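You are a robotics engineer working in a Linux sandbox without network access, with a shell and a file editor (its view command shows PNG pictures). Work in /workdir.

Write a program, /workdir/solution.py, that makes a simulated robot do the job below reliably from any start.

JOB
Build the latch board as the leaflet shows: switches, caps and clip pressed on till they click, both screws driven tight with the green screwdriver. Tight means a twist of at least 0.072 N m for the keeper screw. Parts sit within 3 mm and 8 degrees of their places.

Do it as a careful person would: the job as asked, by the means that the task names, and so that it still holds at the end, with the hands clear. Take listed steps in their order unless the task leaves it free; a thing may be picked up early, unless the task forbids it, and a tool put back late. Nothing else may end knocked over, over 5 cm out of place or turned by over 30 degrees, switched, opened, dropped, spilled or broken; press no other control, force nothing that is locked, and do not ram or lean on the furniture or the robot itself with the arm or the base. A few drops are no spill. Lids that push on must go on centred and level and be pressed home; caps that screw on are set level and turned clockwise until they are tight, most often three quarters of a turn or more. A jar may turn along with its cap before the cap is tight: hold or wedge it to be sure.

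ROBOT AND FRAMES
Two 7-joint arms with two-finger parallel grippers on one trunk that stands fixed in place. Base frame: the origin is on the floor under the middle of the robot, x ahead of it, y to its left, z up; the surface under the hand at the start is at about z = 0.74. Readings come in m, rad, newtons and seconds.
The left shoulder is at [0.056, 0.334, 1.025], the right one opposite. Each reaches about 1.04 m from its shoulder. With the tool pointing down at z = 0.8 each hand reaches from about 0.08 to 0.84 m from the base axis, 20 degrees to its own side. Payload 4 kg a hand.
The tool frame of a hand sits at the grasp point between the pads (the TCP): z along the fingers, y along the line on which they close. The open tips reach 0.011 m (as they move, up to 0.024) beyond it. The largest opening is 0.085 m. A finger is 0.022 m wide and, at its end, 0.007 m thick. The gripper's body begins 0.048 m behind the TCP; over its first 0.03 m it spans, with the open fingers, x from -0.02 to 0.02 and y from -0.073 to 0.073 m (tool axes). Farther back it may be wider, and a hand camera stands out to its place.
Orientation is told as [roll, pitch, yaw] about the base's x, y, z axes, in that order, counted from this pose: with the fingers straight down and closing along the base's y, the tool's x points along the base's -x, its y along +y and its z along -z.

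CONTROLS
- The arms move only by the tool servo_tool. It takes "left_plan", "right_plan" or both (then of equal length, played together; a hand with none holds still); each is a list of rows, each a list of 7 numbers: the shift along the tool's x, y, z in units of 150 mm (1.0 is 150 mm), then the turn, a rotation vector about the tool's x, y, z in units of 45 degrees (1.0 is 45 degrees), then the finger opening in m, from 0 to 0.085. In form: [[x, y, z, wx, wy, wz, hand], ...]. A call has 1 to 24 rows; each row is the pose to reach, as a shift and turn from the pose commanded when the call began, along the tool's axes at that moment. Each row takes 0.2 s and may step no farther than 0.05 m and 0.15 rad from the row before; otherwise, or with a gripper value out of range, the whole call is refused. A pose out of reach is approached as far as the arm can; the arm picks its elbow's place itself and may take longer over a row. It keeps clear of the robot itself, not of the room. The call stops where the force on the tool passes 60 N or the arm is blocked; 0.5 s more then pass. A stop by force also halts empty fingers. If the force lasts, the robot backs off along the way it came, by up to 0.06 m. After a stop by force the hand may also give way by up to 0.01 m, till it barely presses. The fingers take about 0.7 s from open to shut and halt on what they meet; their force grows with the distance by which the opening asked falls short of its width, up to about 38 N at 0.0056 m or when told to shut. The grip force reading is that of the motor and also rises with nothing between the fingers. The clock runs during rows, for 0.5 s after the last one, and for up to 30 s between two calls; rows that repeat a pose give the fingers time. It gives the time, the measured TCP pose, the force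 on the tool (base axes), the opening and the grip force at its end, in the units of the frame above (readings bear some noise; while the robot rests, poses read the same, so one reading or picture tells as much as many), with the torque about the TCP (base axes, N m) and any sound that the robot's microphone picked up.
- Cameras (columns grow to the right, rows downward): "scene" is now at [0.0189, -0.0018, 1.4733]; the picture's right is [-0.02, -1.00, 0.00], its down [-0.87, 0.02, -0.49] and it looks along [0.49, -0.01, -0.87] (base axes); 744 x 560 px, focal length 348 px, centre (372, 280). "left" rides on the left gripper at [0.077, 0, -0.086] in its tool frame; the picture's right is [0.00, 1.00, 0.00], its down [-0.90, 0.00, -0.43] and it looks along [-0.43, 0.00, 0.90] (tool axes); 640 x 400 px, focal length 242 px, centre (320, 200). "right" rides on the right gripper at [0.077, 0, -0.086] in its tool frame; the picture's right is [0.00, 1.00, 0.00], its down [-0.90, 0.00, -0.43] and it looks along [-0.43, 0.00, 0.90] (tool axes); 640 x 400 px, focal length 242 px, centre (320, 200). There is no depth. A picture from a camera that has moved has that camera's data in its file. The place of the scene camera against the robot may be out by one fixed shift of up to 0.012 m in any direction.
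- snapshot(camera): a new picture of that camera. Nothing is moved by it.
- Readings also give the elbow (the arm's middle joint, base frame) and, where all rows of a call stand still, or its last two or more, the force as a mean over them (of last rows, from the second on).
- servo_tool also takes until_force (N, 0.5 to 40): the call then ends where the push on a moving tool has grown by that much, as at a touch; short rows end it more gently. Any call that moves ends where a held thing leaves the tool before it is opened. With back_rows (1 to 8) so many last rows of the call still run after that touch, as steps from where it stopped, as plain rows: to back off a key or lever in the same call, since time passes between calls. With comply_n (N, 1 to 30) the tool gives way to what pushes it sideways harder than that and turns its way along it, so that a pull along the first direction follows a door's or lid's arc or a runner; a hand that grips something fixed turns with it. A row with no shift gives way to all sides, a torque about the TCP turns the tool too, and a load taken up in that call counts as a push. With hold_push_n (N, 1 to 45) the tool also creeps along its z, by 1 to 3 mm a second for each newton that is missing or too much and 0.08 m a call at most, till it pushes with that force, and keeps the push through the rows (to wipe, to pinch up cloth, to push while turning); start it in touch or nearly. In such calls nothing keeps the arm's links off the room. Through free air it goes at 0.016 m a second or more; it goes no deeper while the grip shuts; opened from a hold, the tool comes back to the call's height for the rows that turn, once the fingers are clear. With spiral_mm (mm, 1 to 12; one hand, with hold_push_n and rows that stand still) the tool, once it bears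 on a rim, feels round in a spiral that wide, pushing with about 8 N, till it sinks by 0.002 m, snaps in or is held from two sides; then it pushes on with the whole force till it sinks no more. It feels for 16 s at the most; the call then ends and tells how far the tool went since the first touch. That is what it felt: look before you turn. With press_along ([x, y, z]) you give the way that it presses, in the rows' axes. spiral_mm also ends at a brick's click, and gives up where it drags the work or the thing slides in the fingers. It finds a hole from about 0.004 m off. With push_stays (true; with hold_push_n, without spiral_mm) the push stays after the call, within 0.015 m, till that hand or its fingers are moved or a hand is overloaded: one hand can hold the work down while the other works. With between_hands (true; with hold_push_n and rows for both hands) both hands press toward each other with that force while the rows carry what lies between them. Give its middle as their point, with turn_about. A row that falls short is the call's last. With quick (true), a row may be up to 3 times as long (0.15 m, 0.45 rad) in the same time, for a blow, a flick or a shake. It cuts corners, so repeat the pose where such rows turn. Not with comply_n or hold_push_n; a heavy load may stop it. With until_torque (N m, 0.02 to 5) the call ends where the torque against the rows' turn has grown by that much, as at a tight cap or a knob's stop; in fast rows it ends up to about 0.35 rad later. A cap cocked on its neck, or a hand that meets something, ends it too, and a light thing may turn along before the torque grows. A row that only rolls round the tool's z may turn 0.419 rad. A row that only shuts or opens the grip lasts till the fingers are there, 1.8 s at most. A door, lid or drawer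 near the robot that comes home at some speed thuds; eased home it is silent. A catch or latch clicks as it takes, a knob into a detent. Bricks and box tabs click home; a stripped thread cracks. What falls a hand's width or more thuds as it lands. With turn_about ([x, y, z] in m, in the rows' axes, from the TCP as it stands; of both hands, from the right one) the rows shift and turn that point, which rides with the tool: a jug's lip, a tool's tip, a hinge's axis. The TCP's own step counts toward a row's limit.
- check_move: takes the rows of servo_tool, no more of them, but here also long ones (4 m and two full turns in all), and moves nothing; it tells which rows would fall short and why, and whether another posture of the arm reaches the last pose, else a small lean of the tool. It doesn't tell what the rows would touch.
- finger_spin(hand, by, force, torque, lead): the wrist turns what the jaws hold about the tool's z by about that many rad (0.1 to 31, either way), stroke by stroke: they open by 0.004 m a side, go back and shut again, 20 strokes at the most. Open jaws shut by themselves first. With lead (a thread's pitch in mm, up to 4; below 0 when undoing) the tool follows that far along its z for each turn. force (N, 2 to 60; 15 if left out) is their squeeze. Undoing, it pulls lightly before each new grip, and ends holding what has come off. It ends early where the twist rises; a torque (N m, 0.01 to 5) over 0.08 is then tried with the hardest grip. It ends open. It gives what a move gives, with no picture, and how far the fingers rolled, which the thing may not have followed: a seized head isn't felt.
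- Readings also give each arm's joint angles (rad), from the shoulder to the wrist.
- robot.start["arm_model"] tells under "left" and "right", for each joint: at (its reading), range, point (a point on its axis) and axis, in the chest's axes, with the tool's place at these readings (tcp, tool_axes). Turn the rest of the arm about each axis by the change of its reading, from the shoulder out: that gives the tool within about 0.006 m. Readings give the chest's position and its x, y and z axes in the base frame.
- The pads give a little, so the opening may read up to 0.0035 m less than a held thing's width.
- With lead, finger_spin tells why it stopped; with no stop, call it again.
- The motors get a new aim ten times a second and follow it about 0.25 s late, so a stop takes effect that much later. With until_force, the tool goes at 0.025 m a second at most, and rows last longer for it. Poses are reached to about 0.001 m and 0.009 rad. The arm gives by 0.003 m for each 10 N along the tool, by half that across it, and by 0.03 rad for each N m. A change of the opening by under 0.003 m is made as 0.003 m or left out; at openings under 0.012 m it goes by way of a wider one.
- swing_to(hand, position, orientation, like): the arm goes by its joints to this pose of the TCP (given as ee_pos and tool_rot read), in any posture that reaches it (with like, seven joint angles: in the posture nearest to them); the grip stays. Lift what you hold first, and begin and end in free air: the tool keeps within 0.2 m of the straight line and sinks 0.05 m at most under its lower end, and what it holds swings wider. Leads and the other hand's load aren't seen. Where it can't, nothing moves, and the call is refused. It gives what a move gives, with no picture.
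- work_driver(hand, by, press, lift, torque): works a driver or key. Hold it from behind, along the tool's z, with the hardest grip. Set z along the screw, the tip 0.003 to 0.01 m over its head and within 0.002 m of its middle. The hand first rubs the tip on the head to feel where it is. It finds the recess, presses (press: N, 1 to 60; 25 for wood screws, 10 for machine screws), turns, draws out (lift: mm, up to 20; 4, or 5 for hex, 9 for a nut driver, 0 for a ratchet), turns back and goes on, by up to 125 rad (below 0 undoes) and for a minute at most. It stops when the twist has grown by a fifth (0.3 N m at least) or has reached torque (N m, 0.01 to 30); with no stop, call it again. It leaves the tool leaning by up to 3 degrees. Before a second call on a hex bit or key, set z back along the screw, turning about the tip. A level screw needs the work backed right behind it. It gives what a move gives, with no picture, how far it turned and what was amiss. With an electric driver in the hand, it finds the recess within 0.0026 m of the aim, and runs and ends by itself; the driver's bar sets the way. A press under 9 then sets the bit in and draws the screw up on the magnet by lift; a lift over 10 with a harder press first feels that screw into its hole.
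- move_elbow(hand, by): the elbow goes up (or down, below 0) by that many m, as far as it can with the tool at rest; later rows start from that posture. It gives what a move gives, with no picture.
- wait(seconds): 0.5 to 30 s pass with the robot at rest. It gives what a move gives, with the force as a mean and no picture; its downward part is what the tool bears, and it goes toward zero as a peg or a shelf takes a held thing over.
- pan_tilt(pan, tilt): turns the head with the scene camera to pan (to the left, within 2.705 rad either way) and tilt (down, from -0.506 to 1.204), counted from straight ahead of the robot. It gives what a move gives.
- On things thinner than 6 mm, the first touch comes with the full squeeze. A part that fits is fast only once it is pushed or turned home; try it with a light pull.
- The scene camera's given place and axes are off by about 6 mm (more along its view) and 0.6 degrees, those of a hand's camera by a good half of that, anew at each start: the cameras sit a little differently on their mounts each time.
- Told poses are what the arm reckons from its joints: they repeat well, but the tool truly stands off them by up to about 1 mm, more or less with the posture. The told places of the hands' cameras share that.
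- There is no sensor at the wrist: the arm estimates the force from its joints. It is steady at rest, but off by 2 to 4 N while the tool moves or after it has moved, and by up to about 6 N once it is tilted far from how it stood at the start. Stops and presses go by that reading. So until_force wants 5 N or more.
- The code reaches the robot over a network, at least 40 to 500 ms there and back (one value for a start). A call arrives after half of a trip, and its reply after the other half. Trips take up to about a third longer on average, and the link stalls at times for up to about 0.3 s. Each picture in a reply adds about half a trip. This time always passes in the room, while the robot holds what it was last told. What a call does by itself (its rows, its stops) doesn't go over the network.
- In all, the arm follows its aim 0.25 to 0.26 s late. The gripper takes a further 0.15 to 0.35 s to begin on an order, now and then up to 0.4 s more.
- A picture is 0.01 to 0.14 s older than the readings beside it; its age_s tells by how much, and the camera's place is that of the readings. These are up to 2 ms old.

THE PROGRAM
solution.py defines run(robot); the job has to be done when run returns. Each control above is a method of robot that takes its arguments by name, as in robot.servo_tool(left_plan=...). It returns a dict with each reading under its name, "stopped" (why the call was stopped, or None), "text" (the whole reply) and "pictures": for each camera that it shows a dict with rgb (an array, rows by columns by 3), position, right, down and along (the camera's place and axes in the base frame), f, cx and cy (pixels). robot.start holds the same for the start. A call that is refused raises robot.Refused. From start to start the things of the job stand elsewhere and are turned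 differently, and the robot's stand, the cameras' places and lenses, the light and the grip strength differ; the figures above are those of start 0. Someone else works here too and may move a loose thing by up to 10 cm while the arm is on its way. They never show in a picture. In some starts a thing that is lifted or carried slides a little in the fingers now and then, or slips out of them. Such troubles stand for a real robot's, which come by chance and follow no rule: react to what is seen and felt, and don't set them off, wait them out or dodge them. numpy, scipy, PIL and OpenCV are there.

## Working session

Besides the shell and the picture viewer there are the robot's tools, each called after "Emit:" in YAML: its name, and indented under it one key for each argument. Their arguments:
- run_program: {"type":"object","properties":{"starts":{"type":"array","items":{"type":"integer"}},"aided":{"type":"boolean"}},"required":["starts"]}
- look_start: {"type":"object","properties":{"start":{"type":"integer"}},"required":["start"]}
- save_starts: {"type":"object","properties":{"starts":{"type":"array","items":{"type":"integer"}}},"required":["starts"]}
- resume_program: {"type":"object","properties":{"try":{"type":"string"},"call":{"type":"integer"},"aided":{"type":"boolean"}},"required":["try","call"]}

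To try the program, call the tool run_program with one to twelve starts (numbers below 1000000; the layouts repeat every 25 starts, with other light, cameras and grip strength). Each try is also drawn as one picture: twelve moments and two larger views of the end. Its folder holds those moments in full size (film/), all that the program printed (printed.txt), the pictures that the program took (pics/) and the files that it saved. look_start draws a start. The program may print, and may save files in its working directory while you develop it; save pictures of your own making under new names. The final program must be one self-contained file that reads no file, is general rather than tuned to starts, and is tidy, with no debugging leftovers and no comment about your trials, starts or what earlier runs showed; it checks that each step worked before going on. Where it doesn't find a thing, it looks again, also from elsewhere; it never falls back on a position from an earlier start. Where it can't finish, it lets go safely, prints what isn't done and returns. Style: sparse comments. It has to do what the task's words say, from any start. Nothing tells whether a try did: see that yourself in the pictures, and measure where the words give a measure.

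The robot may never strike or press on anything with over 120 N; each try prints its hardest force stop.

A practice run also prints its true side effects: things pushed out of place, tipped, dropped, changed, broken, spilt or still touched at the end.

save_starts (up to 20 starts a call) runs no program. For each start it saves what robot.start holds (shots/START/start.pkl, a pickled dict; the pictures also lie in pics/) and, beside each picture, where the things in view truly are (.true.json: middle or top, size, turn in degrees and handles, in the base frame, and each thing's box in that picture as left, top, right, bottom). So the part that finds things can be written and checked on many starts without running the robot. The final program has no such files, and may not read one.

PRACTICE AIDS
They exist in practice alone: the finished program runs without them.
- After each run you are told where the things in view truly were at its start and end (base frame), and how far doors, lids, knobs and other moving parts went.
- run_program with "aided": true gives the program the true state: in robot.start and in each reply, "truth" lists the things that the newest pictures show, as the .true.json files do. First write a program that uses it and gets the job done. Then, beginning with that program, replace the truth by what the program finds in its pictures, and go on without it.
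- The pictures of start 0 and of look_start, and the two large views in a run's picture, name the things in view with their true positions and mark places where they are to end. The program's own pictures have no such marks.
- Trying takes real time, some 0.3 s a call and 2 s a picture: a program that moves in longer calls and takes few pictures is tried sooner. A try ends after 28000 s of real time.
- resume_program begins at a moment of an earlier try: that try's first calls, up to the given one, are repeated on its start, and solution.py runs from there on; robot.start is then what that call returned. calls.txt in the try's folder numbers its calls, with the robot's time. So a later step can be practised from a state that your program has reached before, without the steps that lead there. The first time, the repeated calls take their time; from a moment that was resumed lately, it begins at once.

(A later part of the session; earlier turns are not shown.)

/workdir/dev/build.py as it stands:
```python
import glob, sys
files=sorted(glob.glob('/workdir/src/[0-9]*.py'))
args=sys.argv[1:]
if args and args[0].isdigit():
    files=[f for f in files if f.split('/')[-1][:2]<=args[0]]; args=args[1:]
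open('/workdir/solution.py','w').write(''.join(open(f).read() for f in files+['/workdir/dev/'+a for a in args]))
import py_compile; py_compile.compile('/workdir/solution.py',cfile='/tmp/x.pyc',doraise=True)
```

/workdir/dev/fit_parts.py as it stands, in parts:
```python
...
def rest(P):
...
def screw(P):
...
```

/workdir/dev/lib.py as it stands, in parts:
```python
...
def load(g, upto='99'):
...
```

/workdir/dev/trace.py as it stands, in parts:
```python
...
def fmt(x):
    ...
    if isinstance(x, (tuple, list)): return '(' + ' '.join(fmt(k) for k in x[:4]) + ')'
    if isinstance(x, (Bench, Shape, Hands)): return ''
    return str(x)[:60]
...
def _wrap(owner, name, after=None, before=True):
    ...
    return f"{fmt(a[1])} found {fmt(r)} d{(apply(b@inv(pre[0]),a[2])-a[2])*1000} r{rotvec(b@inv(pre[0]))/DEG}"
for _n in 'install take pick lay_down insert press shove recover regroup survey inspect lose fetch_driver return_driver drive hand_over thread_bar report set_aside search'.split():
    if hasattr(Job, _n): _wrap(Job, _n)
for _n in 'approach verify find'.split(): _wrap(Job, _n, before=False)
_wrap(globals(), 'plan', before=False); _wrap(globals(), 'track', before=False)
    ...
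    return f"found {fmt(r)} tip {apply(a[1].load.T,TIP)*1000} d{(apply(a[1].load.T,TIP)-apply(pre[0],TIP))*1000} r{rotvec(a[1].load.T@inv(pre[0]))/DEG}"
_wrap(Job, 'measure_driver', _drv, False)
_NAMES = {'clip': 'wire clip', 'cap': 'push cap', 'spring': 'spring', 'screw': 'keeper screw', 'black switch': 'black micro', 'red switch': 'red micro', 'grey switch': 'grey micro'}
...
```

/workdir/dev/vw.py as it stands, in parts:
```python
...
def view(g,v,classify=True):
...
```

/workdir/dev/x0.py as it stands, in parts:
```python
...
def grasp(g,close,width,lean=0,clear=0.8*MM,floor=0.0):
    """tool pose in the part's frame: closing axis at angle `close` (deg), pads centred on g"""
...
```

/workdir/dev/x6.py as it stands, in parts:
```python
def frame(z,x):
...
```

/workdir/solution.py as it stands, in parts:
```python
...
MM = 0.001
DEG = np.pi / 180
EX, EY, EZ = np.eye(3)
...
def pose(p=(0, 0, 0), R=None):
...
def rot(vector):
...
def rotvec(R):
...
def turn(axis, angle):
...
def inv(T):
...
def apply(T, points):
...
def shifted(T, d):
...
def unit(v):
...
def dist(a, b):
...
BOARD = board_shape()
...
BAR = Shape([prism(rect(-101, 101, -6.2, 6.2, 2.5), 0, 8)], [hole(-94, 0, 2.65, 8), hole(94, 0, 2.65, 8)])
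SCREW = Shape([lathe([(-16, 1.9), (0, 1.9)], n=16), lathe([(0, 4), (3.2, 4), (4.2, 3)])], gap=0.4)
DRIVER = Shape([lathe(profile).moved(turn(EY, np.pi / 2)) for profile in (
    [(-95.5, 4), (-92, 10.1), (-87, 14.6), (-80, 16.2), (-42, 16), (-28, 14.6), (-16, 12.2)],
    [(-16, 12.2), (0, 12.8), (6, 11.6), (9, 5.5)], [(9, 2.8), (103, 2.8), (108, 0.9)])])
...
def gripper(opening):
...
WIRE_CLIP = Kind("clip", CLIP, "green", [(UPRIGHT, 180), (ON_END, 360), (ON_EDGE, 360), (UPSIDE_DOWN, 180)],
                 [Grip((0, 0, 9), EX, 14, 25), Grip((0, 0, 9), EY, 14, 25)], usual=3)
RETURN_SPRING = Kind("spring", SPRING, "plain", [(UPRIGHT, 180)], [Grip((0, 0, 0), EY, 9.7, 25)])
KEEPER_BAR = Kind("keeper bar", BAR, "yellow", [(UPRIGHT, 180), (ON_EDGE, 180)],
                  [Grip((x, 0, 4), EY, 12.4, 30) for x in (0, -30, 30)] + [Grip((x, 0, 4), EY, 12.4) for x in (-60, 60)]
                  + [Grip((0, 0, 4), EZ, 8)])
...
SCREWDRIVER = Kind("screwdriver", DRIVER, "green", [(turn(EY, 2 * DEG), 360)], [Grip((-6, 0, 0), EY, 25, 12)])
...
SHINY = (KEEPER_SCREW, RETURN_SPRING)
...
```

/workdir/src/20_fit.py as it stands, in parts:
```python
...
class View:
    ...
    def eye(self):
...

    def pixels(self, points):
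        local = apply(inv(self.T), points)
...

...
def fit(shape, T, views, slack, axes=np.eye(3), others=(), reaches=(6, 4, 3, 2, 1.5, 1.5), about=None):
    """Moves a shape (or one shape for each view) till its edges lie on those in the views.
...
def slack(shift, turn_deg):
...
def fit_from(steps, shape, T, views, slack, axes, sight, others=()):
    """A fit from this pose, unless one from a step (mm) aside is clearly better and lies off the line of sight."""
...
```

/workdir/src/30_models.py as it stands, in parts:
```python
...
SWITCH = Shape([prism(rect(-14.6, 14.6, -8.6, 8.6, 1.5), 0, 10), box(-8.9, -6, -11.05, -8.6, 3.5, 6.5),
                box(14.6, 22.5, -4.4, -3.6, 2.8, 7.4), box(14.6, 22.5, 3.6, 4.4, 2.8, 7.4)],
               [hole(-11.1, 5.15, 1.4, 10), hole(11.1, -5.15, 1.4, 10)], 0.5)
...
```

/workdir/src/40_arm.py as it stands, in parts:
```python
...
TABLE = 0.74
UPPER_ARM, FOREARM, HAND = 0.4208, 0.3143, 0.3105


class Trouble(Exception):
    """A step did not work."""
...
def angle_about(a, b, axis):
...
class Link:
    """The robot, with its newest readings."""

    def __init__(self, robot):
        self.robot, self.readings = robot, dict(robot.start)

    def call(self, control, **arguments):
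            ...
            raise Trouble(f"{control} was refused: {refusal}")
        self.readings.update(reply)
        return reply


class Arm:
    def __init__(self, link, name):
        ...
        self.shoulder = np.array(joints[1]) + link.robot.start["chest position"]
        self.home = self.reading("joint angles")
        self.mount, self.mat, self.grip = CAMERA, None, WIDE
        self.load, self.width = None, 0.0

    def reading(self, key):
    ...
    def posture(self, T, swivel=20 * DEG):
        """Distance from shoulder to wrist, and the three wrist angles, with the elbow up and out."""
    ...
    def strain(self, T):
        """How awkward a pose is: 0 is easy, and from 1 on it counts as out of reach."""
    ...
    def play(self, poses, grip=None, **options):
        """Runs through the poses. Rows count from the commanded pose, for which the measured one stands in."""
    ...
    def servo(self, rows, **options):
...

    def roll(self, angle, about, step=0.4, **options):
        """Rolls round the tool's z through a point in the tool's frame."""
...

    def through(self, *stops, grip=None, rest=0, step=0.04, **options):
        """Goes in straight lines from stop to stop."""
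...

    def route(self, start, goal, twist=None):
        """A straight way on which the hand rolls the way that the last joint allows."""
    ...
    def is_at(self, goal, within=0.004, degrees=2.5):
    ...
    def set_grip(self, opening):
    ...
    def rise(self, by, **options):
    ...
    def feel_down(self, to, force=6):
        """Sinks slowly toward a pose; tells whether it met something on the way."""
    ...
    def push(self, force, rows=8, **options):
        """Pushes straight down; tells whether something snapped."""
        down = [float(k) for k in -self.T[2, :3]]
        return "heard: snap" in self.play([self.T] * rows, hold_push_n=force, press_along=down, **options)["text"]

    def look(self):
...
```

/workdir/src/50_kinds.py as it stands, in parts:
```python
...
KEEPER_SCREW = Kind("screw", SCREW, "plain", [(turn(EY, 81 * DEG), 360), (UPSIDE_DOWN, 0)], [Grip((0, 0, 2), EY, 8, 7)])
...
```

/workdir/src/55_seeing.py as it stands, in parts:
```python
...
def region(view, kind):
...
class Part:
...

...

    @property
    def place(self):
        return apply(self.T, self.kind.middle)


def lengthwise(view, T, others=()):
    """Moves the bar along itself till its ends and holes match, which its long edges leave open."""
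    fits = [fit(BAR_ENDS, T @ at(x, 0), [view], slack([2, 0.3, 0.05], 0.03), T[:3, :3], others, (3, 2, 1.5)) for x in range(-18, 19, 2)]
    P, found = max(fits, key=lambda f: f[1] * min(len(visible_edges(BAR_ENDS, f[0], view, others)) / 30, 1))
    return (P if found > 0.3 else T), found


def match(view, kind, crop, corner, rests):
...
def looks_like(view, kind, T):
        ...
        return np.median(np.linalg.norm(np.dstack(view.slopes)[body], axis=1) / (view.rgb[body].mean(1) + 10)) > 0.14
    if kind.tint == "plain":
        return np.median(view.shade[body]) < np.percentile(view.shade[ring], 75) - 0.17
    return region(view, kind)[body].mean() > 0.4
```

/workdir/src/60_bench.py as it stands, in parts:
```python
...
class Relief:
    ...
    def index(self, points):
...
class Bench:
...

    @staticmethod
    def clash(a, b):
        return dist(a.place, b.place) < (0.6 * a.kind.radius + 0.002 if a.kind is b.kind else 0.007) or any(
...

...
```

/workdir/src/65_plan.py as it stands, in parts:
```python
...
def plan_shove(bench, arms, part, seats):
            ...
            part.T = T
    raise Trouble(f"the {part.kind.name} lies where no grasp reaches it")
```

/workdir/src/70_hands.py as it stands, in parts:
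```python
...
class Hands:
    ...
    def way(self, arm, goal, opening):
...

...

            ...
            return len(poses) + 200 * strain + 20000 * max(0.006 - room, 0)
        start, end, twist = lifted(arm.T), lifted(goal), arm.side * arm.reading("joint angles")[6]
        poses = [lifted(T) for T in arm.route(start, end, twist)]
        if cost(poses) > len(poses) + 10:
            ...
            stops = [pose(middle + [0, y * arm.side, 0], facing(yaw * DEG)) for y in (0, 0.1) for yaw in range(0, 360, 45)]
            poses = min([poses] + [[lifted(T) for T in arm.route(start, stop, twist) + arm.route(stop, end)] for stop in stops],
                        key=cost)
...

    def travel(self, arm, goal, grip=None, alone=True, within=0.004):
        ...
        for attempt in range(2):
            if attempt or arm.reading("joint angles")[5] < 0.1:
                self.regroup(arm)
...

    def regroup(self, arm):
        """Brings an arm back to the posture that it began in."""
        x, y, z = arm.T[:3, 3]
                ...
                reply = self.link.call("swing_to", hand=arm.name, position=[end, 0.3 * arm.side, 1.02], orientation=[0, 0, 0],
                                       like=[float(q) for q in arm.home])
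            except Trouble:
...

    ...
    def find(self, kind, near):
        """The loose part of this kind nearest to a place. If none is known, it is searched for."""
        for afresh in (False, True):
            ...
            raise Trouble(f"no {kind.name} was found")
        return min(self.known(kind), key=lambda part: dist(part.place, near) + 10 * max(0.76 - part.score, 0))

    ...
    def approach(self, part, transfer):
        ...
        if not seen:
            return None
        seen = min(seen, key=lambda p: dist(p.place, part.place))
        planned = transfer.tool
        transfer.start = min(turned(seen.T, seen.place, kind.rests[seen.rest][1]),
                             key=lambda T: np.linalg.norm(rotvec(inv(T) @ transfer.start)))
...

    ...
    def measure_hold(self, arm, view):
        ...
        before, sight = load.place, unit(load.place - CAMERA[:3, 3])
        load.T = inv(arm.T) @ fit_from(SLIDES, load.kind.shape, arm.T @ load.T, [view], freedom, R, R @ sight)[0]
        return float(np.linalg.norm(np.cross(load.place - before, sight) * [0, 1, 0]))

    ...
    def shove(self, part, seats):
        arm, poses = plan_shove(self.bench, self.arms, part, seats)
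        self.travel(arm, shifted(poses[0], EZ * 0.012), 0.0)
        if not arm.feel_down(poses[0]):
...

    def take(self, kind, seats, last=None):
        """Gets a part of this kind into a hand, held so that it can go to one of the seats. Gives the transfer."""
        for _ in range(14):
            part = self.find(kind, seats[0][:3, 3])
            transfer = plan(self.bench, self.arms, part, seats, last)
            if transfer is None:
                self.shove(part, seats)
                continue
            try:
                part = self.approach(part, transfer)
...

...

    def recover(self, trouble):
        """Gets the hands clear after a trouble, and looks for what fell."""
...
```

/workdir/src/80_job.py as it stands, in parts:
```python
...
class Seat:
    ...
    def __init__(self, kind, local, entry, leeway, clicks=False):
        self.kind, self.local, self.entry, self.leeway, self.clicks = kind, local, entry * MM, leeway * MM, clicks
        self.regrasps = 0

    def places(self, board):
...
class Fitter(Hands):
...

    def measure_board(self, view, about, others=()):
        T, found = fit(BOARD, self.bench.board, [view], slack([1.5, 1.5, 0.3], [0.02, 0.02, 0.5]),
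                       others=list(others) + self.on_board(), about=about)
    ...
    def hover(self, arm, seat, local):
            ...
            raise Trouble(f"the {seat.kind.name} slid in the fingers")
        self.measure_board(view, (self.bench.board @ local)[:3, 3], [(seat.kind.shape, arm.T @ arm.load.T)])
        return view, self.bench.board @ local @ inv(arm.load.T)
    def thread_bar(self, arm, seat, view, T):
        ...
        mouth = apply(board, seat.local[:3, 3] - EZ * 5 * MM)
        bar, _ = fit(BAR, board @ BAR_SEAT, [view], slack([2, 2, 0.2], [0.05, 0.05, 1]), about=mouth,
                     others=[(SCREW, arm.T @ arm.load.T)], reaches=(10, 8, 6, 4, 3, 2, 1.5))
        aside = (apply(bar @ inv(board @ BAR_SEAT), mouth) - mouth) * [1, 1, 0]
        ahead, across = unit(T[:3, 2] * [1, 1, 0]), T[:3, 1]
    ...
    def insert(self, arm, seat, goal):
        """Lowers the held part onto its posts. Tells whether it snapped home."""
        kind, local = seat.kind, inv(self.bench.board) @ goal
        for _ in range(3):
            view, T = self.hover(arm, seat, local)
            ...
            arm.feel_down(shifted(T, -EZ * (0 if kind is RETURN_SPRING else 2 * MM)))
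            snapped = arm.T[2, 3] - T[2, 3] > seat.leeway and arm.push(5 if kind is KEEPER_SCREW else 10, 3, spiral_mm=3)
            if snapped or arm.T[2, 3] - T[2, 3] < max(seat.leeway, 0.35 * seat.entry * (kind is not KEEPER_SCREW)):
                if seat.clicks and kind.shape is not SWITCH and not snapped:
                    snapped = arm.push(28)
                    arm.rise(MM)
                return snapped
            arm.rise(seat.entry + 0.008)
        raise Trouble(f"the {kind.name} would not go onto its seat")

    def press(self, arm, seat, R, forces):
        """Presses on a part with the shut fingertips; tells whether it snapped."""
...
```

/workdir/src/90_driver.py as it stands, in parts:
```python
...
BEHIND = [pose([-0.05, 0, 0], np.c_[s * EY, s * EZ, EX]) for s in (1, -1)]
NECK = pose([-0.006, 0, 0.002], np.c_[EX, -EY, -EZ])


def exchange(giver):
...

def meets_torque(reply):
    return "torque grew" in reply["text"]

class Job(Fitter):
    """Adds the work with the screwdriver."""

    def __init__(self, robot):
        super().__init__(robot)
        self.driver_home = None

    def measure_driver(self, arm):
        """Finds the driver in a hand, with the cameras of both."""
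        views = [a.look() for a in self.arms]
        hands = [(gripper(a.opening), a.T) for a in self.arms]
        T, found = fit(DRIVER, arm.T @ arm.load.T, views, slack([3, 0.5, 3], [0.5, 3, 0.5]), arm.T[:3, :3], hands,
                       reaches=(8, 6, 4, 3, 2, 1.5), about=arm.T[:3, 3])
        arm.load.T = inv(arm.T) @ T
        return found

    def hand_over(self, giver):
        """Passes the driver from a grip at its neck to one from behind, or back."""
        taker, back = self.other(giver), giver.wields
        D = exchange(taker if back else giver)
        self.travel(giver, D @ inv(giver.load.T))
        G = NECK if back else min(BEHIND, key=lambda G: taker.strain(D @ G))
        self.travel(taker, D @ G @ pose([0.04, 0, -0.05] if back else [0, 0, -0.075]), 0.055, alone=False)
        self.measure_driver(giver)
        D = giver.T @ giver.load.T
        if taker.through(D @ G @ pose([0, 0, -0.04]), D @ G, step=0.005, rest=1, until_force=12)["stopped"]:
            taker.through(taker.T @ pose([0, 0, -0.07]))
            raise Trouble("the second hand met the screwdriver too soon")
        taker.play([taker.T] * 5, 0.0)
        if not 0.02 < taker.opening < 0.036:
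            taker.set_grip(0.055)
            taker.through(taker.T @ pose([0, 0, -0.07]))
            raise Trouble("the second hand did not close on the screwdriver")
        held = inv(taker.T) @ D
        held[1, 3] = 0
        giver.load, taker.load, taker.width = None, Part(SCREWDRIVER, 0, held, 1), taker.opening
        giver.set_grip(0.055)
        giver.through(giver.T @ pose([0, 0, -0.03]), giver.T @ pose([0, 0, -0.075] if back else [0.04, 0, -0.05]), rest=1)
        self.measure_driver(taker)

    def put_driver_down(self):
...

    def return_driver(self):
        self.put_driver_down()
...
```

```bash
cd /workdir; python - <<'E'
def sub(p,a,b,n=1):
    s=open(p).read(); assert s.count(a)>=1,(p,a); open(p,'w').write(s.replace(a,b) if n==0 else s.replace(a,b,n))
# ---- seeing
sub('src/55_seeing.py','''def lengthwise(view, T, others=()):
    """Moves the bar along itself till its ends and holes match, which its long edges leave open."""
''','''def lengthwise(view, kind, T, others=()):
    """Moves the bar along itself till its ends and holes match, which its long edges leave open."""
    if kind is not KEEPER_BAR:
        return T
''')
sub('src/55_seeing.py','return (P if found > 0.3 else T), found','return P if found > 0.35 else T')
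sub('src/55_seeing.py','''    if kind.tint == "plain":
        return np.median(view.shade[body]) < np.percentile(view.shade[ring], 75) - 0.17
    return region(view, kind)[body].mean() > 0.4''','''    dark = np.median(view.shade[body]) < np.percentile(view.shade[ring], 75) - 0.17
    return dark if kind.tint == "plain" else region(view, kind)[body].mean() > 0.4 or dark and kind is WIRE_CLIP''')
# ---- arm
sub('src/40_arm.py','''UPPER_ARM, FOREARM, HAND = 0.4208, 0.3143, 0.3105
''','''UPPER_ARM, FOREARM, HAND = 0.4208, 0.3143, 0.3105
ELBOW_UP = [-0.2, 0.45, -0.75, 1.45, 0.3, 1.45, 2.55]
''')
sub('src/40_arm.py','''        self.home = self.reading("joint angles")
''','')
sub('src/40_arm.py','''    @property
    def wields(self):''','''    @property
    def twist(self):
        return self.side * self.reading("joint angles")[6]

    @property
    def tangled(self):
        """Whether its shoulder or its wrist is bent the other way than `posture` takes it to be."""
        joints = self.reading("joint angles")
        return abs(joints[0]) > 1.9 or abs(joints[2]) > 2.2 or joints[5] < 0.1

    @property
    def wields(self):''')
s=open('src/40_arm.py').read(); a=s.index('    def roll('); b=s.index('    def through(')
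s=s[:a]+'''    def roll(self, angle):
        angles = np.linspace(0, angle, int(np.ceil(abs(angle) / 0.4)) + 1)
        return self.servo([[0, 0, 0, 0, 0, float(a / (np.pi / 4)), self.grip] for a in [*angles, angle]])

'''+s[b:]
open('src/40_arm.py','w').write(s)
# ---- hands
H='src/70_hands.py'
sub(H,'''        start, end, twist = lifted(arm.T), lifted(goal), arm.side * arm.reading("joint angles")[6]
        poses = [lifted(T) for T in arm.route(start, end, twist)]''','''        start, end = lifted(arm.T), lifted(goal)
        poses = [lifted(T) for T in arm.route(start, end, arm.twist)]''')
sub(H,'arm.route(start, stop, twist)','arm.route(start, stop, arm.twist)')
sub(H,'if attempt or arm.reading("joint angles")[5] < 0.1:','if attempt or arm.tangled:')
sub(H,'"""Brings an arm back to the posture that it began in."""','"""Swings an arm into its usual posture."""')
sub(H,'like=[float(q) for q in arm.home])','like=ELBOW_UP)')
sub(H,'''        """The loose part of this kind nearest to a place. If none is known, it is searched for."""''','''        """The loose parts of this kind, the surest and nearest to a place first. If none is known, it is searched for."""''')
sub(H,'return min(self.known(kind), key=lambda part: dist(part.place, near)','return sorted(self.known(kind), key=lambda part: dist(part.place, near)')
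sub(H,'''        planned = transfer.tool
''','''        seen.T, planned = lengthwise(view, kind, seen.T), transfer.tool
''')
sub(H,'''        load.T = inv(arm.T) @ fit_from(SLIDES, load.kind.shape, arm.T @ load.T, [view], freedom, R, R @ sight)[0]
''','''        T, _ = fit_from(SLIDES, load.kind.shape, arm.T @ load.T, [view], freedom, R, R @ sight)
        load.T = inv(arm.T) @ lengthwise(view, load.kind, T)
''')
sub(H,'''        arm, poses = plan_shove(self.bench, self.arms, part, seats)
''','''        stroke = plan_shove(self.bench, self.arms, part, seats)
        if stroke is None:
            self.bench.forget(part)
            raise Trouble(f"the {part.kind.name} lies where no grasp reaches it")
        arm, poses = stroke
''')
sub('src/65_plan.py','''    raise Trouble(f"the {part.kind.name} lies where no grasp reaches it")''','''    return None''')
sub('src/60_bench.py','''    @staticmethod
    def clash''','''    def forget(self, part):
        """Counts what was taken for a part as clutter."""
        self.loose.remove(part)
        self.clutter = self.clutter | self.footprint(part.kind.shape, part.T, 0)

    @staticmethod
    def clash''')
sub(H,'''        for _ in range(14):
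            part = self.find(kind, seats[0][:3, 3])
            transfer = plan(self.bench, self.arms, part, seats, last)
            if transfer is None:
                self.shove(part, seats)
                continue
''','''        rechecked = False
        for _ in range(14):
            parts = self.find(kind, seats[0][:3, 3])
            plans = ((part, plan(self.bench, self.arms, part, seats, last)) for part in parts)
            part, transfer = next((p for p in plans if p[1]), (parts[0], None))
            if transfer is None:
                if rechecked:
                    self.shove(part, seats)
                else:
                    self.lose(part)
                rechecked = True
                continue
''')
# ---- job
J='src/80_job.py'
sub(J,'''        self.regrasps = 0
''','''        self.regrasps, self.hand, self.snapped = 0, None, False
''')
sub(J,'''        bar, _ = fit(BAR, board @ BAR_SEAT, [view], slack([2, 2, 0.2], [0.05, 0.05, 1]), about=mouth,
                     others=[(SCREW, arm.T @ arm.load.T)], reaches=(10, 8, 6, 4, 3, 2, 1.5))
''','''        screw = [(SCREW, arm.T @ arm.load.T)]
        bar, _ = fit(BAR, board @ BAR_SEAT, [view], slack([2, 2, 0.2], [0.05, 0.05, 1]), about=mouth, others=screw,
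                     reaches=(10, 8, 6, 4, 3, 2, 1.5))
        bar = lengthwise(view, KEEPER_BAR, bar, screw)
''')
s=open(J).read(); a=s.index('    def press(')
s=s[:a]+'''    def touch(self, arm, seat, R):
        """Sets the shut fingertips on a part; tells how far above its seated top they come to rest."""
        top = apply(self.bench.board @ seat.local, EZ * seat.kind.shape.corners[:, 2].max())
        tips = np.vstack([gripper(0).solids[k].rings[-1] for k in (5, 9)]) @ R.T
        T = pose(top - tips[tips[:, 2] < tips[:, 2].min() + 0.5 * MM].mean(0), R)
        if not arm.is_at(T, 0.06, 35):
            self.travel(arm, shifted(T, EZ * 0.025), 0.0)
        arm.through(shifted(T, EZ * 0.025), rest=2, grip=0.0)
        arm.through(shifted(T, EZ * 0.008), rest=2)
        arm.feel_down(shifted(T, -EZ * 3 * MM))
        return arm.T[2, 3] - T[2, 3]

    def press(self, seat):
        """Presses a part home till it snaps."""
        arm, R = seat.hand
        self.touch(arm, seat, R)
        seat.snapped = any(arm.push(force) for force in (30, 38, 45))
        arm.through(shifted(arm.T, EZ * 0.04), rest=1, grip=0.035)

    def bed(self, seat):
        """Rubs the spring to and fro till it lies flat in its pocket; tells whether it does."""
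        arm, R = seat.hand
        R, along = rot(np.cross(R[:, 2], -EZ)) @ R, self.bench.board[:3, 0]
        for reach in (2, 3.5, 5, 0):
            high = self.touch(arm, seat, R)
            if high > 1.5 * MM and reach:
                rub = [shifted(arm.T, along * reach * MM * np.sin(a)) for a in np.linspace(0, 2 * np.pi, 17)]
                arm.play(rub, hold_push_n=7)
            arm.through(shifted(arm.T, EZ * 0.035), rest=1, grip=0.035)
            if high < 1.5 * MM:
                return True
        return False

    def verify(self, view, seat):
        """The pose in which the part shows at its seat; None if it does not show there."""
        kind, P, others = seat.kind, self.bench.board @ seat.local, self.on_board(seat.local)
        self.measure_board(view, P[:3, 3], [(kind.shape, P)])
        P = self.bench.board @ seat.local
        T, found = fit_from([(0, 0, 3), (0, 0, 6)], kind.shape, P, [view], slack([1.5, 1.5, 0.5], [1, 1, 2]), P[:3, :3],
                            unit(P[:3, 3] - view.eye), others)
        if looks_like(view, kind, P if kind in SHINY else T) and found > 0.25:
            return P if kind in SHINY else lengthwise(view, kind, T, others)
        return None

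    def sits(self, seat, T):
        P, middle = self.bench.board @ seat.local, seat.kind.middle
        return T is not None and dist(apply(T, middle), apply(P, middle)) < 2.5 * MM

    def check(self, seat):
        """Looks at a seat, from elsewhere too unless the part shows to sit there. Gives its pose or None."""
        views = [self.look(seat.hand[0])]
        poses = [self.verify(views[0], seat)]
        while len(views) < 3 and not self.sits(seat, poses[-1]):
            views.append(self.inspect((self.bench.board @ seat.local)[:3, 3], 0.15 + 0.4 * seat.kind.radius, views))
            poses.append(self.verify(views[-1], seat))
        return next((T for T in poses[::-1] if T is not None), None)

    def install(self, seat):
        kind = seat.kind
        if seat.hand is None:
            transfer = self.take(kind, seat.places(self.bench.board))
            seat.snapped = self.insert(transfer.arm, seat, transfer.goal)
            seat.hand = transfer.arm, transfer.arm.T[:3, :3]
            self.let_go(transfer.arm, 0.035)
        if seat.clicks and not seat.snapped:
            self.verify(self.look(seat.hand[0]), seat)
            self.press(seat)
        if kind is RETURN_SPRING and not self.bed(seat):
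            raise Trouble("the spring does not lie flat in its pocket")
        T, place = self.check(seat), (self.bench.board @ seat.local)[:3, 3]
        if not self.sits(seat, T) and not seat.snapped:
            if T is not None:
                self.bench.loose.append(Part(kind, 0, T, 1))
            if T is not None or self.search(kind, place, (0.26, 0.26)):
                seat.hand = None
                raise Trouble(f"the {kind.name} is not on its seat")
            print(f"the {kind.name} went onto its seat, but does not show clearly there")
        self.bench.failed = []
        self.bench.seated.append((kind.shape, seat.local))
'''
open(J,'w').write(s)
# ---- driver
D='src/90_driver.py'
s=open(D).read()
a=s.index('def meets_torque'); 
s=s[:a]+'''class Job(Fitter):
    """Adds the work with the screwdriver."""

    def __init__(self, robot):
        super().__init__(robot)
        self.driver_home = None

    def fit_driver(self, arm, views, others, freedom):
        """Finds the driver in a hand from views that are given in that hand's frame."""
        starts = [turn(EY, pitch * DEG) @ arm.load.T for pitch in (0, -3, 3, -7, 7)]
        T, found = max((fit(DRIVER, T, views, freedom, others=others, reaches=(8, 6, 4, 3, 2, 1.5), about=np.zeros(3))
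                        for T in starts), key=lambda f: f[1])
        if found < 0.3:
            raise Trouble("the screwdriver does not show where the hand should hold it")
        arm.load.T = T
        return found

    def measure_driver(self, arm):
        views = [a.look().seen_from(arm.T) for a in self.arms]
        hands = [(gripper(a.opening), inv(arm.T) @ a.T) for a in self.arms]
        return self.fit_driver(arm, views, hands, slack([3, 0.5, 3], [0.5, 3, 0.5]))

    def true_up(self, arm):
        """Measures the tip from three sides with the other hand's camera, so that the camera's errors cancel."""
        views = []
        for twist in np.copysign(2 * np.pi / 3, arm.twist) * np.array([1, 0, -1]):
            arm.roll(twist - arm.twist)
            views.append(self.other(arm).look().seen_from(arm.T))
        return self.fit_driver(arm, views, [(gripper(arm.opening), np.eye(4))], slack([2, 1, 2], [1.5, 2, 0.5]))

    def meet(self, giver):
        """Brings the driver to the exchange, and the other hand before it. Gives that hand's grasp."""
        taker, back = self.other(giver), giver.wields
        D = exchange(taker if back else giver)
        self.travel(giver, D @ inv(giver.load.T))
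        G = NECK if back else min(BEHIND, key=lambda G: taker.strain(D @ G))
        self.travel(taker, D @ G @ pose(BESIDE if back else AFTER), 0.055, alone=False)
        return G

    def hand_over(self, giver):
        """Passes the driver from a grip at its neck to one from behind, or back."""
        taker, back, G = self.other(giver), giver.wields, self.meet(giver)
        self.measure_driver(giver)
        D = giver.T @ giver.load.T
        if taker.through(D @ G @ pose([0, 0, -0.04]), D @ G, step=0.005, rest=1, until_force=12)["stopped"]:
            taker.through(taker.T @ pose([0, 0, -0.07]))
            raise Trouble("the second hand met the screwdriver too soon")
        taker.play([taker.T] * 5, 0.0)
        if not 0.02 < taker.opening < 0.036:
            taker.set_grip(0.055)
            taker.through(taker.T @ pose([0, 0, -0.07]))
            raise Trouble("the second hand did not close on the screwdriver")
        held = inv(taker.T) @ D
        held[1, 3] = 0
        giver.load, taker.load, taker.width = None, Part(SCREWDRIVER, 0, held, 1), taker.opening
        giver.set_grip(0.055)
        giver.through(giver.T @ pose([0, 0, -0.03]), giver.T @ pose(AFTER if back else BESIDE), rest=1)
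        self.measure_driver(taker)

    def put_driver_down(self):
        for arm in self.arms:
            if arm.wields:
                self.hand_over(arm)
        for arm in self.arms:
            if arm.load and arm.strain(self.driver_home @ inv(arm.load.T)) < 0.9:
                self.lay_down(arm, self.driver_home, 0)
            elif arm.load:
                self.set_aside(arm)

    def fetch_driver(self, arm):
        """Gets the driver into this hand, held from behind, and measures its tip."""
        if arm.wields:
            self.meet(arm)
        else:
            self.put_driver_down()
            giver = self.other(arm)
            self.take(SCREWDRIVER, [exchange(giver)], giver)
            self.measure_hold(giver, giver.look())
            self.hand_over(giver)
        self.true_up(arm)

    def spot_driver(self):
        self.lose(self.find(SCREWDRIVER, self.bench.board[:3, 3])[0])
        return self.find(SCREWDRIVER, self.bench.board[:3, 3])[0]

    def return_driver(self):
        self.put_driver_down()
        for _ in range(3):
            driver, home = self.spot_driver(), self.driver_home
            if dist(driver.place, apply(home, SCREWDRIVER.middle)) < 0.02 and driver.T[:3, 0] @ home[:3, 0] > np.cos(12 * DEG):
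                return
            self.lay_down(self.take(SCREWDRIVER, [home]).arm, home, 0)
        raise Trouble("the screwdriver would not stay in its place")

    def head(self, seat):
        return apply(self.bench.board @ seat.local, EZ * 4.2 * MM)

    def aim(self, arm, seat, R):
        """Measures the board from two sides of a screw. Gives the hand's pose with the tip on the head."""
        tip, views, drivers = apply(arm.load.T, TIP), [], []
        for side in (R @ rot(EZ * np.pi), R):
            self.travel(arm, pose(self.head(seat) + EZ * 0.015 - side @ tip, side))
            views.append(arm.look())
            drivers.append((DRIVER, arm.T @ arm.load.T))
        for _ in range(2):
            found = self.measure_board(views, self.head(seat), drivers)
        if found < 0.3:
            raise Trouble("the board does not show where it should lie")
        return pose(self.head(seat) - R @ tip, R)

    def twirl(self, arm, angle, step, torque):
        """Turns the driver about its tip while pressing; tells whether the twist came up to this torque."""
        start, tip = arm.T, pose(apply(arm.load.T, TIP))
        poses = [start @ tip @ turn(EZ, a) @ inv(tip) for a in np.arange(0, angle + step / 2, step)]
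        return "torque grew" in arm.play(poses, hold_push_n=10, until_torque=torque)["text"]

    def withdraw(self, arm, seat):
        """Eases the tip out of a tight screw. If the board rises with it, it is set down and the tip wiggled."""
        start, board = arm.T, self.bench.board
        far = apply(board, seat.local[:3, 3] * [-1, 1, 0])
        for wiggle in (0, 0.04, 0.1):
            arm.play([shifted(start @ turn(EZ, -wiggle * (k % 2)), EZ * 0.3 * MM * min(k, 20)) for k in range(23)])
            others = self.on_board() + [(DRIVER, arm.T @ arm.load.T)]
            T, _ = fit(BOARD, board, [arm.look()], slack([1.5, 1.5, 0.2], [0.5, 2, 0.5]), board[:3, :3], others, about=far)
            if (T @ seat.local - board @ seat.local)[2, 3] < 2.2 * MM:
                break
            arm.through(start, step=MM, until_force=10)
        arm.rise(0.03)

    def drive(self, seat):
        """Turns a screw in, stroke by stroke, till it is tight."""
        leans = {arm: stance(arm, self.head(seat), 0.158 * EZ)[1] for arm in self.arms}
        arm = min(self.arms, key=lambda a: max(leans[a], 3 * DEG) - DEG * a.wields)
        self.fetch_driver(arm)
        tip, depths = apply(arm.load.T, TIP), []
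        T = self.aim(arm, seat, stance(arm, self.head(seat), tip)[0])

        def depth():
            return (apply(T, tip) - apply(arm.T, tip))[2]
        while len(depths) < 4 or depths[-1] > depths[-4] + 0.4 * MM:
            arm.through(shifted(T, EZ * 0.003), rest=2)
            arm.feel_down(shifted(T, -EZ * 0.011), 5)
            if depth() > min([0.009] + [d + 0.003 for d in depths[-1:]]):
                raise Trouble("the tip went down beside the screw")
            tight = self.twirl(arm, STROKE, 0.14, 0.3) and self.twirl(arm, 0.8, 0.08, 0.22)
            depths.append(depth())
            self.report(len(depths), apply(arm.T, tip) - self.head(seat), tight)
            if tight and depths[-1] > 2.5 * MM:
                return self.withdraw(arm, seat)
            arm.rise(0.004, step=MM)
            arm.rise(0.008 + max(depths[-1], 0))
            arm.roll(0.4 - (angle_about(T[:3, 0], arm.T[:3, 0], T[:3, 2]) + 0.4) % (2 * np.pi))
        raise Trouble("the screw does not follow the screwdriver")

    def report(self, *a):
        pass

    def finish(self):
        """Puts away what the hands hold, and parks them."""
        with contextlib.suppress(Trouble):
            self.insist(self.put_driver_down if self.driver_home is not None else self.recover, tries=3)
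        for arm in self.arms:
            with contextlib.suppress(Trouble):
                self.insist(self.park, arm, tries=3)


def run(robot):
    job, seats = Job(robot), leaflet()
    steps = ([("find the board and the parts", job.survey)]
             + [(f"seat the {seat.kind.name}", functools.partial(job.install, seat)) for seat in seats]
             + [("find the screwdriver", job.mark_driver)]
             + [("drive a screw tight", functools.partial(job.drive, seat)) for seat in seats[-2:]]
             + [("put the screwdriver back", job.return_driver)])
    try:
        while steps:
            job.insist(steps[0][1])
            steps.pop(0)
    except Trouble:
        print("not done:", ", ".join(name for name, _ in steps))
    job.finish()
'''
s=s.replace('''    def return_driver(self):''','''    def mark_driver(self):
        self.driver_home = self.spot_driver().T

    def return_driver(self):''')
s=s.replace('''NECK = pose([-0.006, 0, 0.002], np.c_[EX, -EY, -EZ])
''','''NECK = pose([-0.006, 0, 0.002], np.c_[EX, -EY, -EZ])
AFTER, BESIDE = (0, 0, -0.075), (0.04, 0, -0.05)
''')
open(D,'w').write(s)
sub('src/20_fit.py','''    def pixels(self, points):''','''    def seen_from(self, frame):
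        self.T = inv(frame) @ self.T
        return self

    def pixels(self, points):''')
sub(J,'''    def measure_board(self, view, about, others=()):
        T, found = fit(BOARD, self.bench.board, [view],''','''    def measure_board(self, views, about, others=()):
        T, found = fit(BOARD, self.bench.board, views,''')
sub(J,'self.measure_board(view,','self.measure_board([view],',0)
sub(H,'def recover(self, trouble):','def recover(self, trouble=None):')
T='dev/trace.py'
sub(T,"thread_bar report set_aside search'","thread_bar report set_aside search withdraw finish bed'")
sub(T,"'approach verify find'","'approach find touch'")
sub(T,"_wrap(Job, 'measure_driver', _drv, False)","""_wrap(Job, 'measure_driver', _drv, False); _wrap(Job, 'true_up', _drv, False)
def _ver(a, r, pre):
    if pre is None: return [0]
    P = a[0].bench.board @ a[2].local
    return f"{fmt(a[1])} " + ('NONE' if r is None else f"{(apply(r,a[2].kind.middle)-apply(P,a[2].kind.middle))*1000} r{rotvec(r@inv(P))/DEG}")
_wrap(Job, 'verify', _ver, False)""")
sub(T,"    if isinstance(x, (Bench, Shape, Hands)): return ''","    if isinstance(x, (Bench, Shape, Hands, dict)): return ''")
E
grep -n "find(" src/*.py; python dev/build.py trace.py; python -c "import ast;ast.parse(open('solution.py').read())"; python -m pyflakes solution.py 2>&1 | head
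```

```text
src/70_hands.py:128:    def find(self, kind, near):
src/70_hands.py:239:            parts = self.find(kind, seats[0][:3, 3])
src/90_driver.py:111:        self.lose(self.find(SCREWDRIVER, self.bench.board[:3, 3])[0])
src/90_driver.py:112:        return self.find(SCREWDRIVER, self.bench.board[:3, 3])[0]
python3.13: No module named pyflakes
```

```bash
cd /workdir; sed -n '/install  <cap 24,0>/,/install  <cap -45/p' runs/021_start7/log.txt | tail -16 | cut -c1-210; grep -ho "heard.*" runs/02[01]*/log.txt | sort | uniq -c; cat runs/021_start7/printed.txt | head -5
```

```text
 183    352    = measure_hold pic183 found 0.2 d[-0.3  0.1  0. ] r[ 0.  -0.1  0. ]
 183    352    = measure_board pic183 found 0.629 d[ 0.1 -0.1 -0. ] r[ 0. -0. -0.]
 185    356    . l 6 {'until_force': 6} [695.   -7.1 785.8] F [-1.2 -0.5  0.6] Mz-0.02 w13.7 heard: snap | stopped in row 5 (left hand): FORCE
 186    358    . l 8 {'hold_push_n': 28} [695.6  -7.6 784.6] F [-12.6   5.9  26.9] Mz0.00 w13.7 
 187    360   = insert False
 190    364    = measure_board pic190 found 0.645 d[-0.4  0.1 -0.1] r[ 0.  -0.   0.1]
 190    364   = verify 0.000313
 190    364   press  L <cap 24,0> .. (30 38 45)
 193    369    . l 6 {'until_force': 6} [697.5 -10.3 795.3] F [-0.9 -0.1  0.7] Mz-0.01 w0.0 stopped in row 6 (left hand): FORCE
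 194    372    . l 8 {'hold_push_n': 30} [698.7 -11.  794.4] F [-12.1   5.9  30.5] Mz0.00 w0.0 
 195    374    . l 8 {'hold_push_n': 38} [699.5 -11.7 794.5] F [-14.    7.4  37.3] Mz0.01 w0.0 
 196    377    . l 8 {'hold_push_n': 45} [700.1 -11.9 794.3] F [-16.9   8.2  45.3] Mz0.01 w0.0 
 197    378   = press False
 198    378    = measure_board pic198 found 0.605 d[-1.   0.2  0.1] r[ 0. -0. -0.]
 198    378   = verify 0.000447
 198    378  install  <cap -45,-30>
     53 heard: snap
      1 heard: snap | stopped in row 3 (right hand): it sank and bears again, or is held from two sides
      1 heard: snap | stopped in row 5 (left hand): FORCE
      1 heard: snap | stopped in row 5 (right hand): FORCE
CHECK cap 0.0004468406267427722 False
CHECK clip None True
trouble: the screw lies where no grasp reaches it
trouble: the screw lies where no grasp reaches it
trouble: the screw lies where no grasp reaches it
```

```bash
cd /workdir; cat > dev/ed.py <<'E'
def sub(p,a,b,n=1):
    p={'A':'40_arm','H':'70_hands','J':'80_job','D':'90_driver','S':'55_seeing','B':'60_bench','P':'65_plan','K':'50_kinds','M':'30_models','F':'20_fit'}.get(p,p)
    p=p if '/' in p else f'/workdir/src/{p}.py'
    s=open(p).read(); assert s.count(a)>=1,(p,a); open(p,'w').write(s.replace(a,b) if n==0 else s.replace(a,b,n))
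E
python - <<'E'
import sys; sys.path.insert(0,'dev')
from ed import sub
sub('A','''    """The robot, with its newest readings."""''','''    """The robot, with its newest readings and the count of the snaps that it has heard."""''')
sub('A','self.robot, self.readings = robot, dict(robot.start)','self.robot, self.readings, self.snaps = robot, dict(robot.start), 0')
sub('A','''        self.readings.update(reply)
''','''        self.readings.update(reply)
        self.snaps += "heard: snap" in reply["text"]
''')
sub('A','''        """Pushes straight down; tells whether something snapped."""
        down = [float(k) for k in -self.T[2, :3]]
        return "heard: snap" in self.play([self.T] * rows, hold_push_n=force, press_along=down, **options)["text"]
''','''        self.play([self.T] * rows, hold_push_n=force, press_along=[float(k) for k in -self.T[2, :3]], **options)
''')
sub('J','''        kind, local = seat.kind, inv(self.bench.board) @ goal
''','''        kind, local, snaps = seat.kind, inv(self.bench.board) @ goal, self.link.snaps
''')
sub('J','''            snapped = arm.T[2, 3] - T[2, 3] > seat.leeway and arm.push(5 if kind is KEEPER_SCREW else 10, 3, spiral_mm=3)
            if snapped or arm.T[2, 3] - T[2, 3] < max(seat.leeway, 0.35 * seat.entry * (kind is not KEEPER_SCREW)):
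                if seat.clicks and kind.shape is not SWITCH and not snapped:
                    snapped = arm.push(28)
                    arm.rise(MM)
                return snapped
''','''            if arm.T[2, 3] - T[2, 3] > seat.leeway and self.link.snaps == snaps:
                arm.push(5 if kind is KEEPER_SCREW else 10, 3, spiral_mm=3)
            if self.link.snaps > snaps:
                return True
            if arm.T[2, 3] - T[2, 3] < max(seat.leeway, 0.35 * seat.entry * (kind is not KEEPER_SCREW)):
                if seat.clicks and kind.shape is not SWITCH:
                    arm.push(28)
                    arm.rise(MM)
                return self.link.snaps > snaps
''')
sub('J','''        arm, R = seat.hand
        self.touch(arm, seat, R)
        seat.snapped = any(arm.push(force) for force in (30, 38, 45))
''','''        (arm, R), snaps = seat.hand, self.link.snaps
        self.touch(arm, seat, R)
        for force in (30, 38, 45):
            if self.link.snaps == snaps:
                arm.push(force)
        seat.snapped = self.link.snaps > snaps
''')
sub('J','''        if kind is RETURN_SPRING and not self.bed(seat):
            raise Trouble("the spring does not lie flat in its pocket")
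        T, place = self.check(seat), (self.bench.board @ seat.local)[:3, 3]
''','''        propped = kind is RETURN_SPRING and not self.bed(seat)
        T = seat.places(self.bench.board)[0] if propped else self.check(seat)
        place = (self.bench.board @ seat.local)[:3, 3]
''')
E
grep -n "link.call(\"snapshot\|\"text\"" src/*.py | head; python dev/build.py trace.py; python - <<'E'
import pickle
s=pickle.load(open('/workdir/shots/0/start.pkl','rb')); print([k for k in s])
E
grep -n "snapshot" runs/021_start7/calls.txt | head -2
```

```text
src/40_arm.py:52:        self.snaps += "heard: snap" in reply["text"]
src/40_arm.py:128:        if self.load and ("left the tool" in reply["text"] or self.opening < 0.4 * self.width):
src/40_arm.py:175:        view = View(self.link.call("snapshot", camera=self.name)["pictures"][self.name], self.T @ self.mount)
src/40_arm.py:186:            picture = self.link.call("snapshot", camera=self.name)["pictures"][self.name]
src/90_driver.py:146:        return "torque grew" in arm.play(poses, hold_push_n=10, until_torque=torque)["text"]
['stopped', 'text', 'time', 'left_ee_pos', 'left_tool_rot', 'left_wrist_force', 'left_moment', 'left_opening', 'left_grip_force', 'left_joint angles', 'left_elbow', 'right_ee_pos', 'right_tool_rot', 'right_wrist_force', 'right_moment', 'right_opening', 'right_grip_force', 'right_joint angles', 'right_elbow', 'chest position', 'chest axes', 'head pan, tilt', 'pictures', 'arm_model']
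4:4 8.6 s snapshot
6:6 11.5 s snapshot
```

Emit:
run_program:
  starts: [4,7,1]
  aided: true

```text
start 4: the program ran to its end; ended at 2471 s after 1128 calls; force stops 0; side effects: none; picture: runs/024_start4/film.png
truly, at the start (base frame, m): cam lever middle [0.761, 0.111, 0.744], turned -132.0 degrees; cam lever middle [0.6, 0.33, 0.744], turned -142.0 degrees; latch slide middle [0.528, 0.142, 0.744], turned -96.0 degrees; return spring middle [0.656, -0.125, 0.745], turned -137.0 degrees; keeper bar middle [0.769, -0.122, 0.744], turned -91.0 degrees; black microswitch middle [0.747, 0.034, 0.745], turned 124.0 degrees; red microswitch middle [0.475, 0.144, 0.745], turned -90.0 degrees; grey microswitch middle [0.46, 0.064, 0.745], turned -79.0 degrees; push cap middle [0.55, -0.009, 0.745], turned -80.0 degrees; push cap middle [0.653, 0.212, 0.745], turned -96.0 degrees; push cap middle [0.539, 0.281, 0.745], turned -77.0 degrees; push cap middle [0.491, -0.036, 0.745], turned -87.0 degrees; wire clip middle [0.358, 0.128, 0.747], turned -47.0 degrees; keeper screw middle [0.783, -0.077, 0.743], turned 1.0 degrees; keeper screw middle [0.634, -0.289, 0.743], turned 160.0 degrees; green screwdriver middle [0.494, -0.171, 0.755], turned 99.0 degrees
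truly, at the end (base frame, m): cam lever middle [0.648, 0.069, 0.754], turned -91.0 degrees; cam lever middle [0.647, 0.009, 0.754], turned -90.0 degrees; latch slide middle [0.604, 0.021, 0.754], turned -90.0 degrees; return spring middle [0.614, -0.064, 0.755], turned -90.0 degrees; keeper bar middle [0.672, 0.021, 0.765], turned -90.0 degrees; black microswitch middle [0.672, 0.074, 0.755], turned -90.0 degrees; red microswitch middle [0.672, 0.016, 0.755], turned -90.0 degrees; grey microswitch middle [0.672, -0.042, 0.755], turned -90.0 degrees; push cap middle [0.613, -0.014, 0.765], turned -144.0 degrees; push cap middle [0.643, -0.004, 0.765], turned 19.0 degrees; wire clip middle [0.643, -0.052, 0.759], turned 90.0 degrees; keeper screw middle [0.673, -0.074, 0.763], turned 11.0 degrees; keeper screw middle [0.674, 0.114, 0.763], turned 27.0 degrees; two keycap middle [0.545, 0.434, 0.746], turned -87.0 degrees; start keycap middle [0.545, 0.492, 0.746], turned -94.0 degrees; seven keycap middle [0.545, 0.55, 0.746], turned -101.0 degrees
trouble: the screw did not find the bar's hole
trouble: the screw slipped out
trouble: the screwdriver slipped out
trouble: the screwdriver slipped out
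trouble: the screw does not follow the screwdriver
trouble: the tip went down beside the screw
trouble: the screwdriver slipped out
trouble: no screwdriver was found
trouble: no screwdriver was found
trouble: no screwdriver was found
trouble: no screwdriver was found
trouble: no screwdriver was found
trouble: no screwdriver was found
trouble: no screwdriver was found
not done: put the screwdriver back

start 7: the program ran to its end; ended at 1581 s after 683 calls; force stops 0; side effects: none; picture: runs/024_start7/film.png
truly, at the start (base frame, m): cam lever middle [0.432, 0.111, 0.744], turned -20.0 degrees; cam lever middle [0.748, 0.289, 0.744], turned 76.0 degrees; latch slide middle [0.674, 0.25, 0.744], turned 95.0 degrees; return spring middle [0.766, -0.288, 0.745], turned -116.0 degrees; keeper bar middle [0.812, -0.249, 0.744], turned 18.0 degrees; black microswitch middle [0.742, 0.193, 0.745], turned 64.0 degrees; red microswitch middle [0.592, 0.316, 0.745], turned -127.0 degrees; grey microswitch middle [0.829, 0.106, 0.745], turned 82.0 degrees; push cap middle [0.542, 0.042, 0.745], turned -85.0 degrees; push cap middle [0.816, -0.003, 0.745], turned 143.0 degrees; push cap middle [0.616, 0.072, 0.745], turned -138.0 degrees; push cap middle [0.571, 0.126, 0.745], turned -96.0 degrees; wire clip middle [0.581, 0.225, 0.747], turned -156.0 degrees; keeper screw middle [0.726, -0.186, 0.744], turned -180.0 degrees; keeper screw middle [0.62, -0.097, 0.743], turned -53.0 degrees; green screwdriver middle [0.53, -0.106, 0.755], turned 91.0 degrees
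truly, at the end (base frame, m): cam lever middle [0.697, 0.008, 0.754], turned -89.0 degrees; cam lever middle [0.697, 0.068, 0.754], turned -88.0 degrees; latch slide middle [0.655, 0.019, 0.754], turned -90.0 degrees; return spring middle [0.663, -0.065, 0.755], turned -90.0 degrees; keeper bar middle [0.724, 0.019, 0.765], turned 90.0 degrees; grey microswitch middle [0.722, -0.042, 0.755], turned -90.0 degrees; push cap middle [0.694, -0.004, 0.765], turned -17.0 degrees; push cap middle [0.664, -0.015, 0.765], turned 76.0 degrees; wire clip middle [0.694, -0.052, 0.759], turned 89.0 degrees; keeper screw middle [0.724, -0.074, 0.763], turned -121.0 degrees; two keycap middle [0.595, 0.434, 0.746], turned -87.0 degrees; start keycap middle [0.595, 0.492, 0.746], turned -94.0 degrees; seven keycap middle [0.595, 0.55, 0.746], turned -101.0 degrees; zero keycap middle [0.653, 0.434, 0.746], turned -89.0 degrees; nine keycap middle [0.653, 0.492, 0.746], turned -96.0 degrees; four keycap middle [0.653, 0.55, 0.746], turned -80.0 degrees
trouble: the latch slide slid in the fingers
trouble: the screw did not find the bar's hole
trouble: the screwdriver slipped out
trouble: the screwdriver slipped out
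trouble: the screw does not follow the screwdriver

start 1: the program ran to its end; ended at 1438 s after 685 calls; force stops 0; side effects: none; picture: runs/024_start1/film.png
truly, at the start (base frame, m): cam lever middle [0.562, 0.176, 0.744], turned 80.0 degrees; cam lever middle [0.64, 0.053, 0.744], turned -19.0 degrees; latch slide middle [0.514, 0.029, 0.744], turned -158.0 degrees; return spring middle [0.647, -0.424, 0.745], turned 148.0 degrees; keeper bar middle [0.765, -0.359, 0.744], turned -68.0 degrees; black microswitch middle [0.777, 0.029, 0.745], turned -101.0 degrees; red microswitch middle [0.512, -0.097, 0.745], turned -133.0 degrees; grey microswitch middle [0.429, 0.17, 0.745], turned -59.0 degrees; push cap middle [0.687, 0.068, 0.745], turned 89.0 degrees; push cap middle [0.753, -0.138, 0.745], turned 103.0 degrees; push cap middle [0.783, -0.089, 0.745], turned 148.0 degrees; push cap middle [0.552, -0.327, 0.745], turned -173.0 degrees; wire clip middle [0.734, 0.085, 0.747], turned -88.0 degrees; keeper screw middle [0.717, -0.385, 0.743], turned -101.0 degrees; keeper screw middle [0.618, 0.003, 0.747], turned 83.0 degrees; green screwdriver middle [0.476, -0.252, 0.755], turned 96.0 degrees
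truly, at the end (base frame, m): cam lever middle [0.648, -0.142, 0.754], turned -94.0 degrees; cam lever middle [0.647, -0.081, 0.754], turned -92.0 degrees; latch slide middle [0.604, -0.13, 0.754], turned -90.0 degrees; keeper bar middle [0.672, -0.13, 0.765], turned -90.0 degrees; black microswitch middle [0.672, -0.076, 0.755], turned -90.0 degrees; wire clip middle [0.643, -0.202, 0.759], turned -90.0 degrees; seven keycap middle [0.545, 0.4, 0.746], turned -101.0 degrees; green screwdriver middle [0.475, -0.252, 0.755], turned 96.0 degrees; start keycap middle [0.545, 0.342, 0.746], turned -94.0 degrees; two keycap middle [0.545, 0.284, 0.746], turned -87.0 degrees; four keycap middle [0.603, 0.4, 0.746], turned -80.0 degrees; screw rest middle [0.605, -0.345, 0.749], turned -90.0 degrees; nine keycap middle [0.603, 0.342, 0.746], turned -96.0 degrees; zero keycap middle [0.603, 0.284, 0.746], turned -89.0 degrees; stop keycap middle [0.661, 0.4, 0.746], turned -82.0 degrees; one keycap middle [0.661, 0.342, 0.746], turned -98.0 degrees
trouble: the screw did not find the bar's hole
trouble: the screw does not follow the screwdriver
trouble: the tip went down beside the screw
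```

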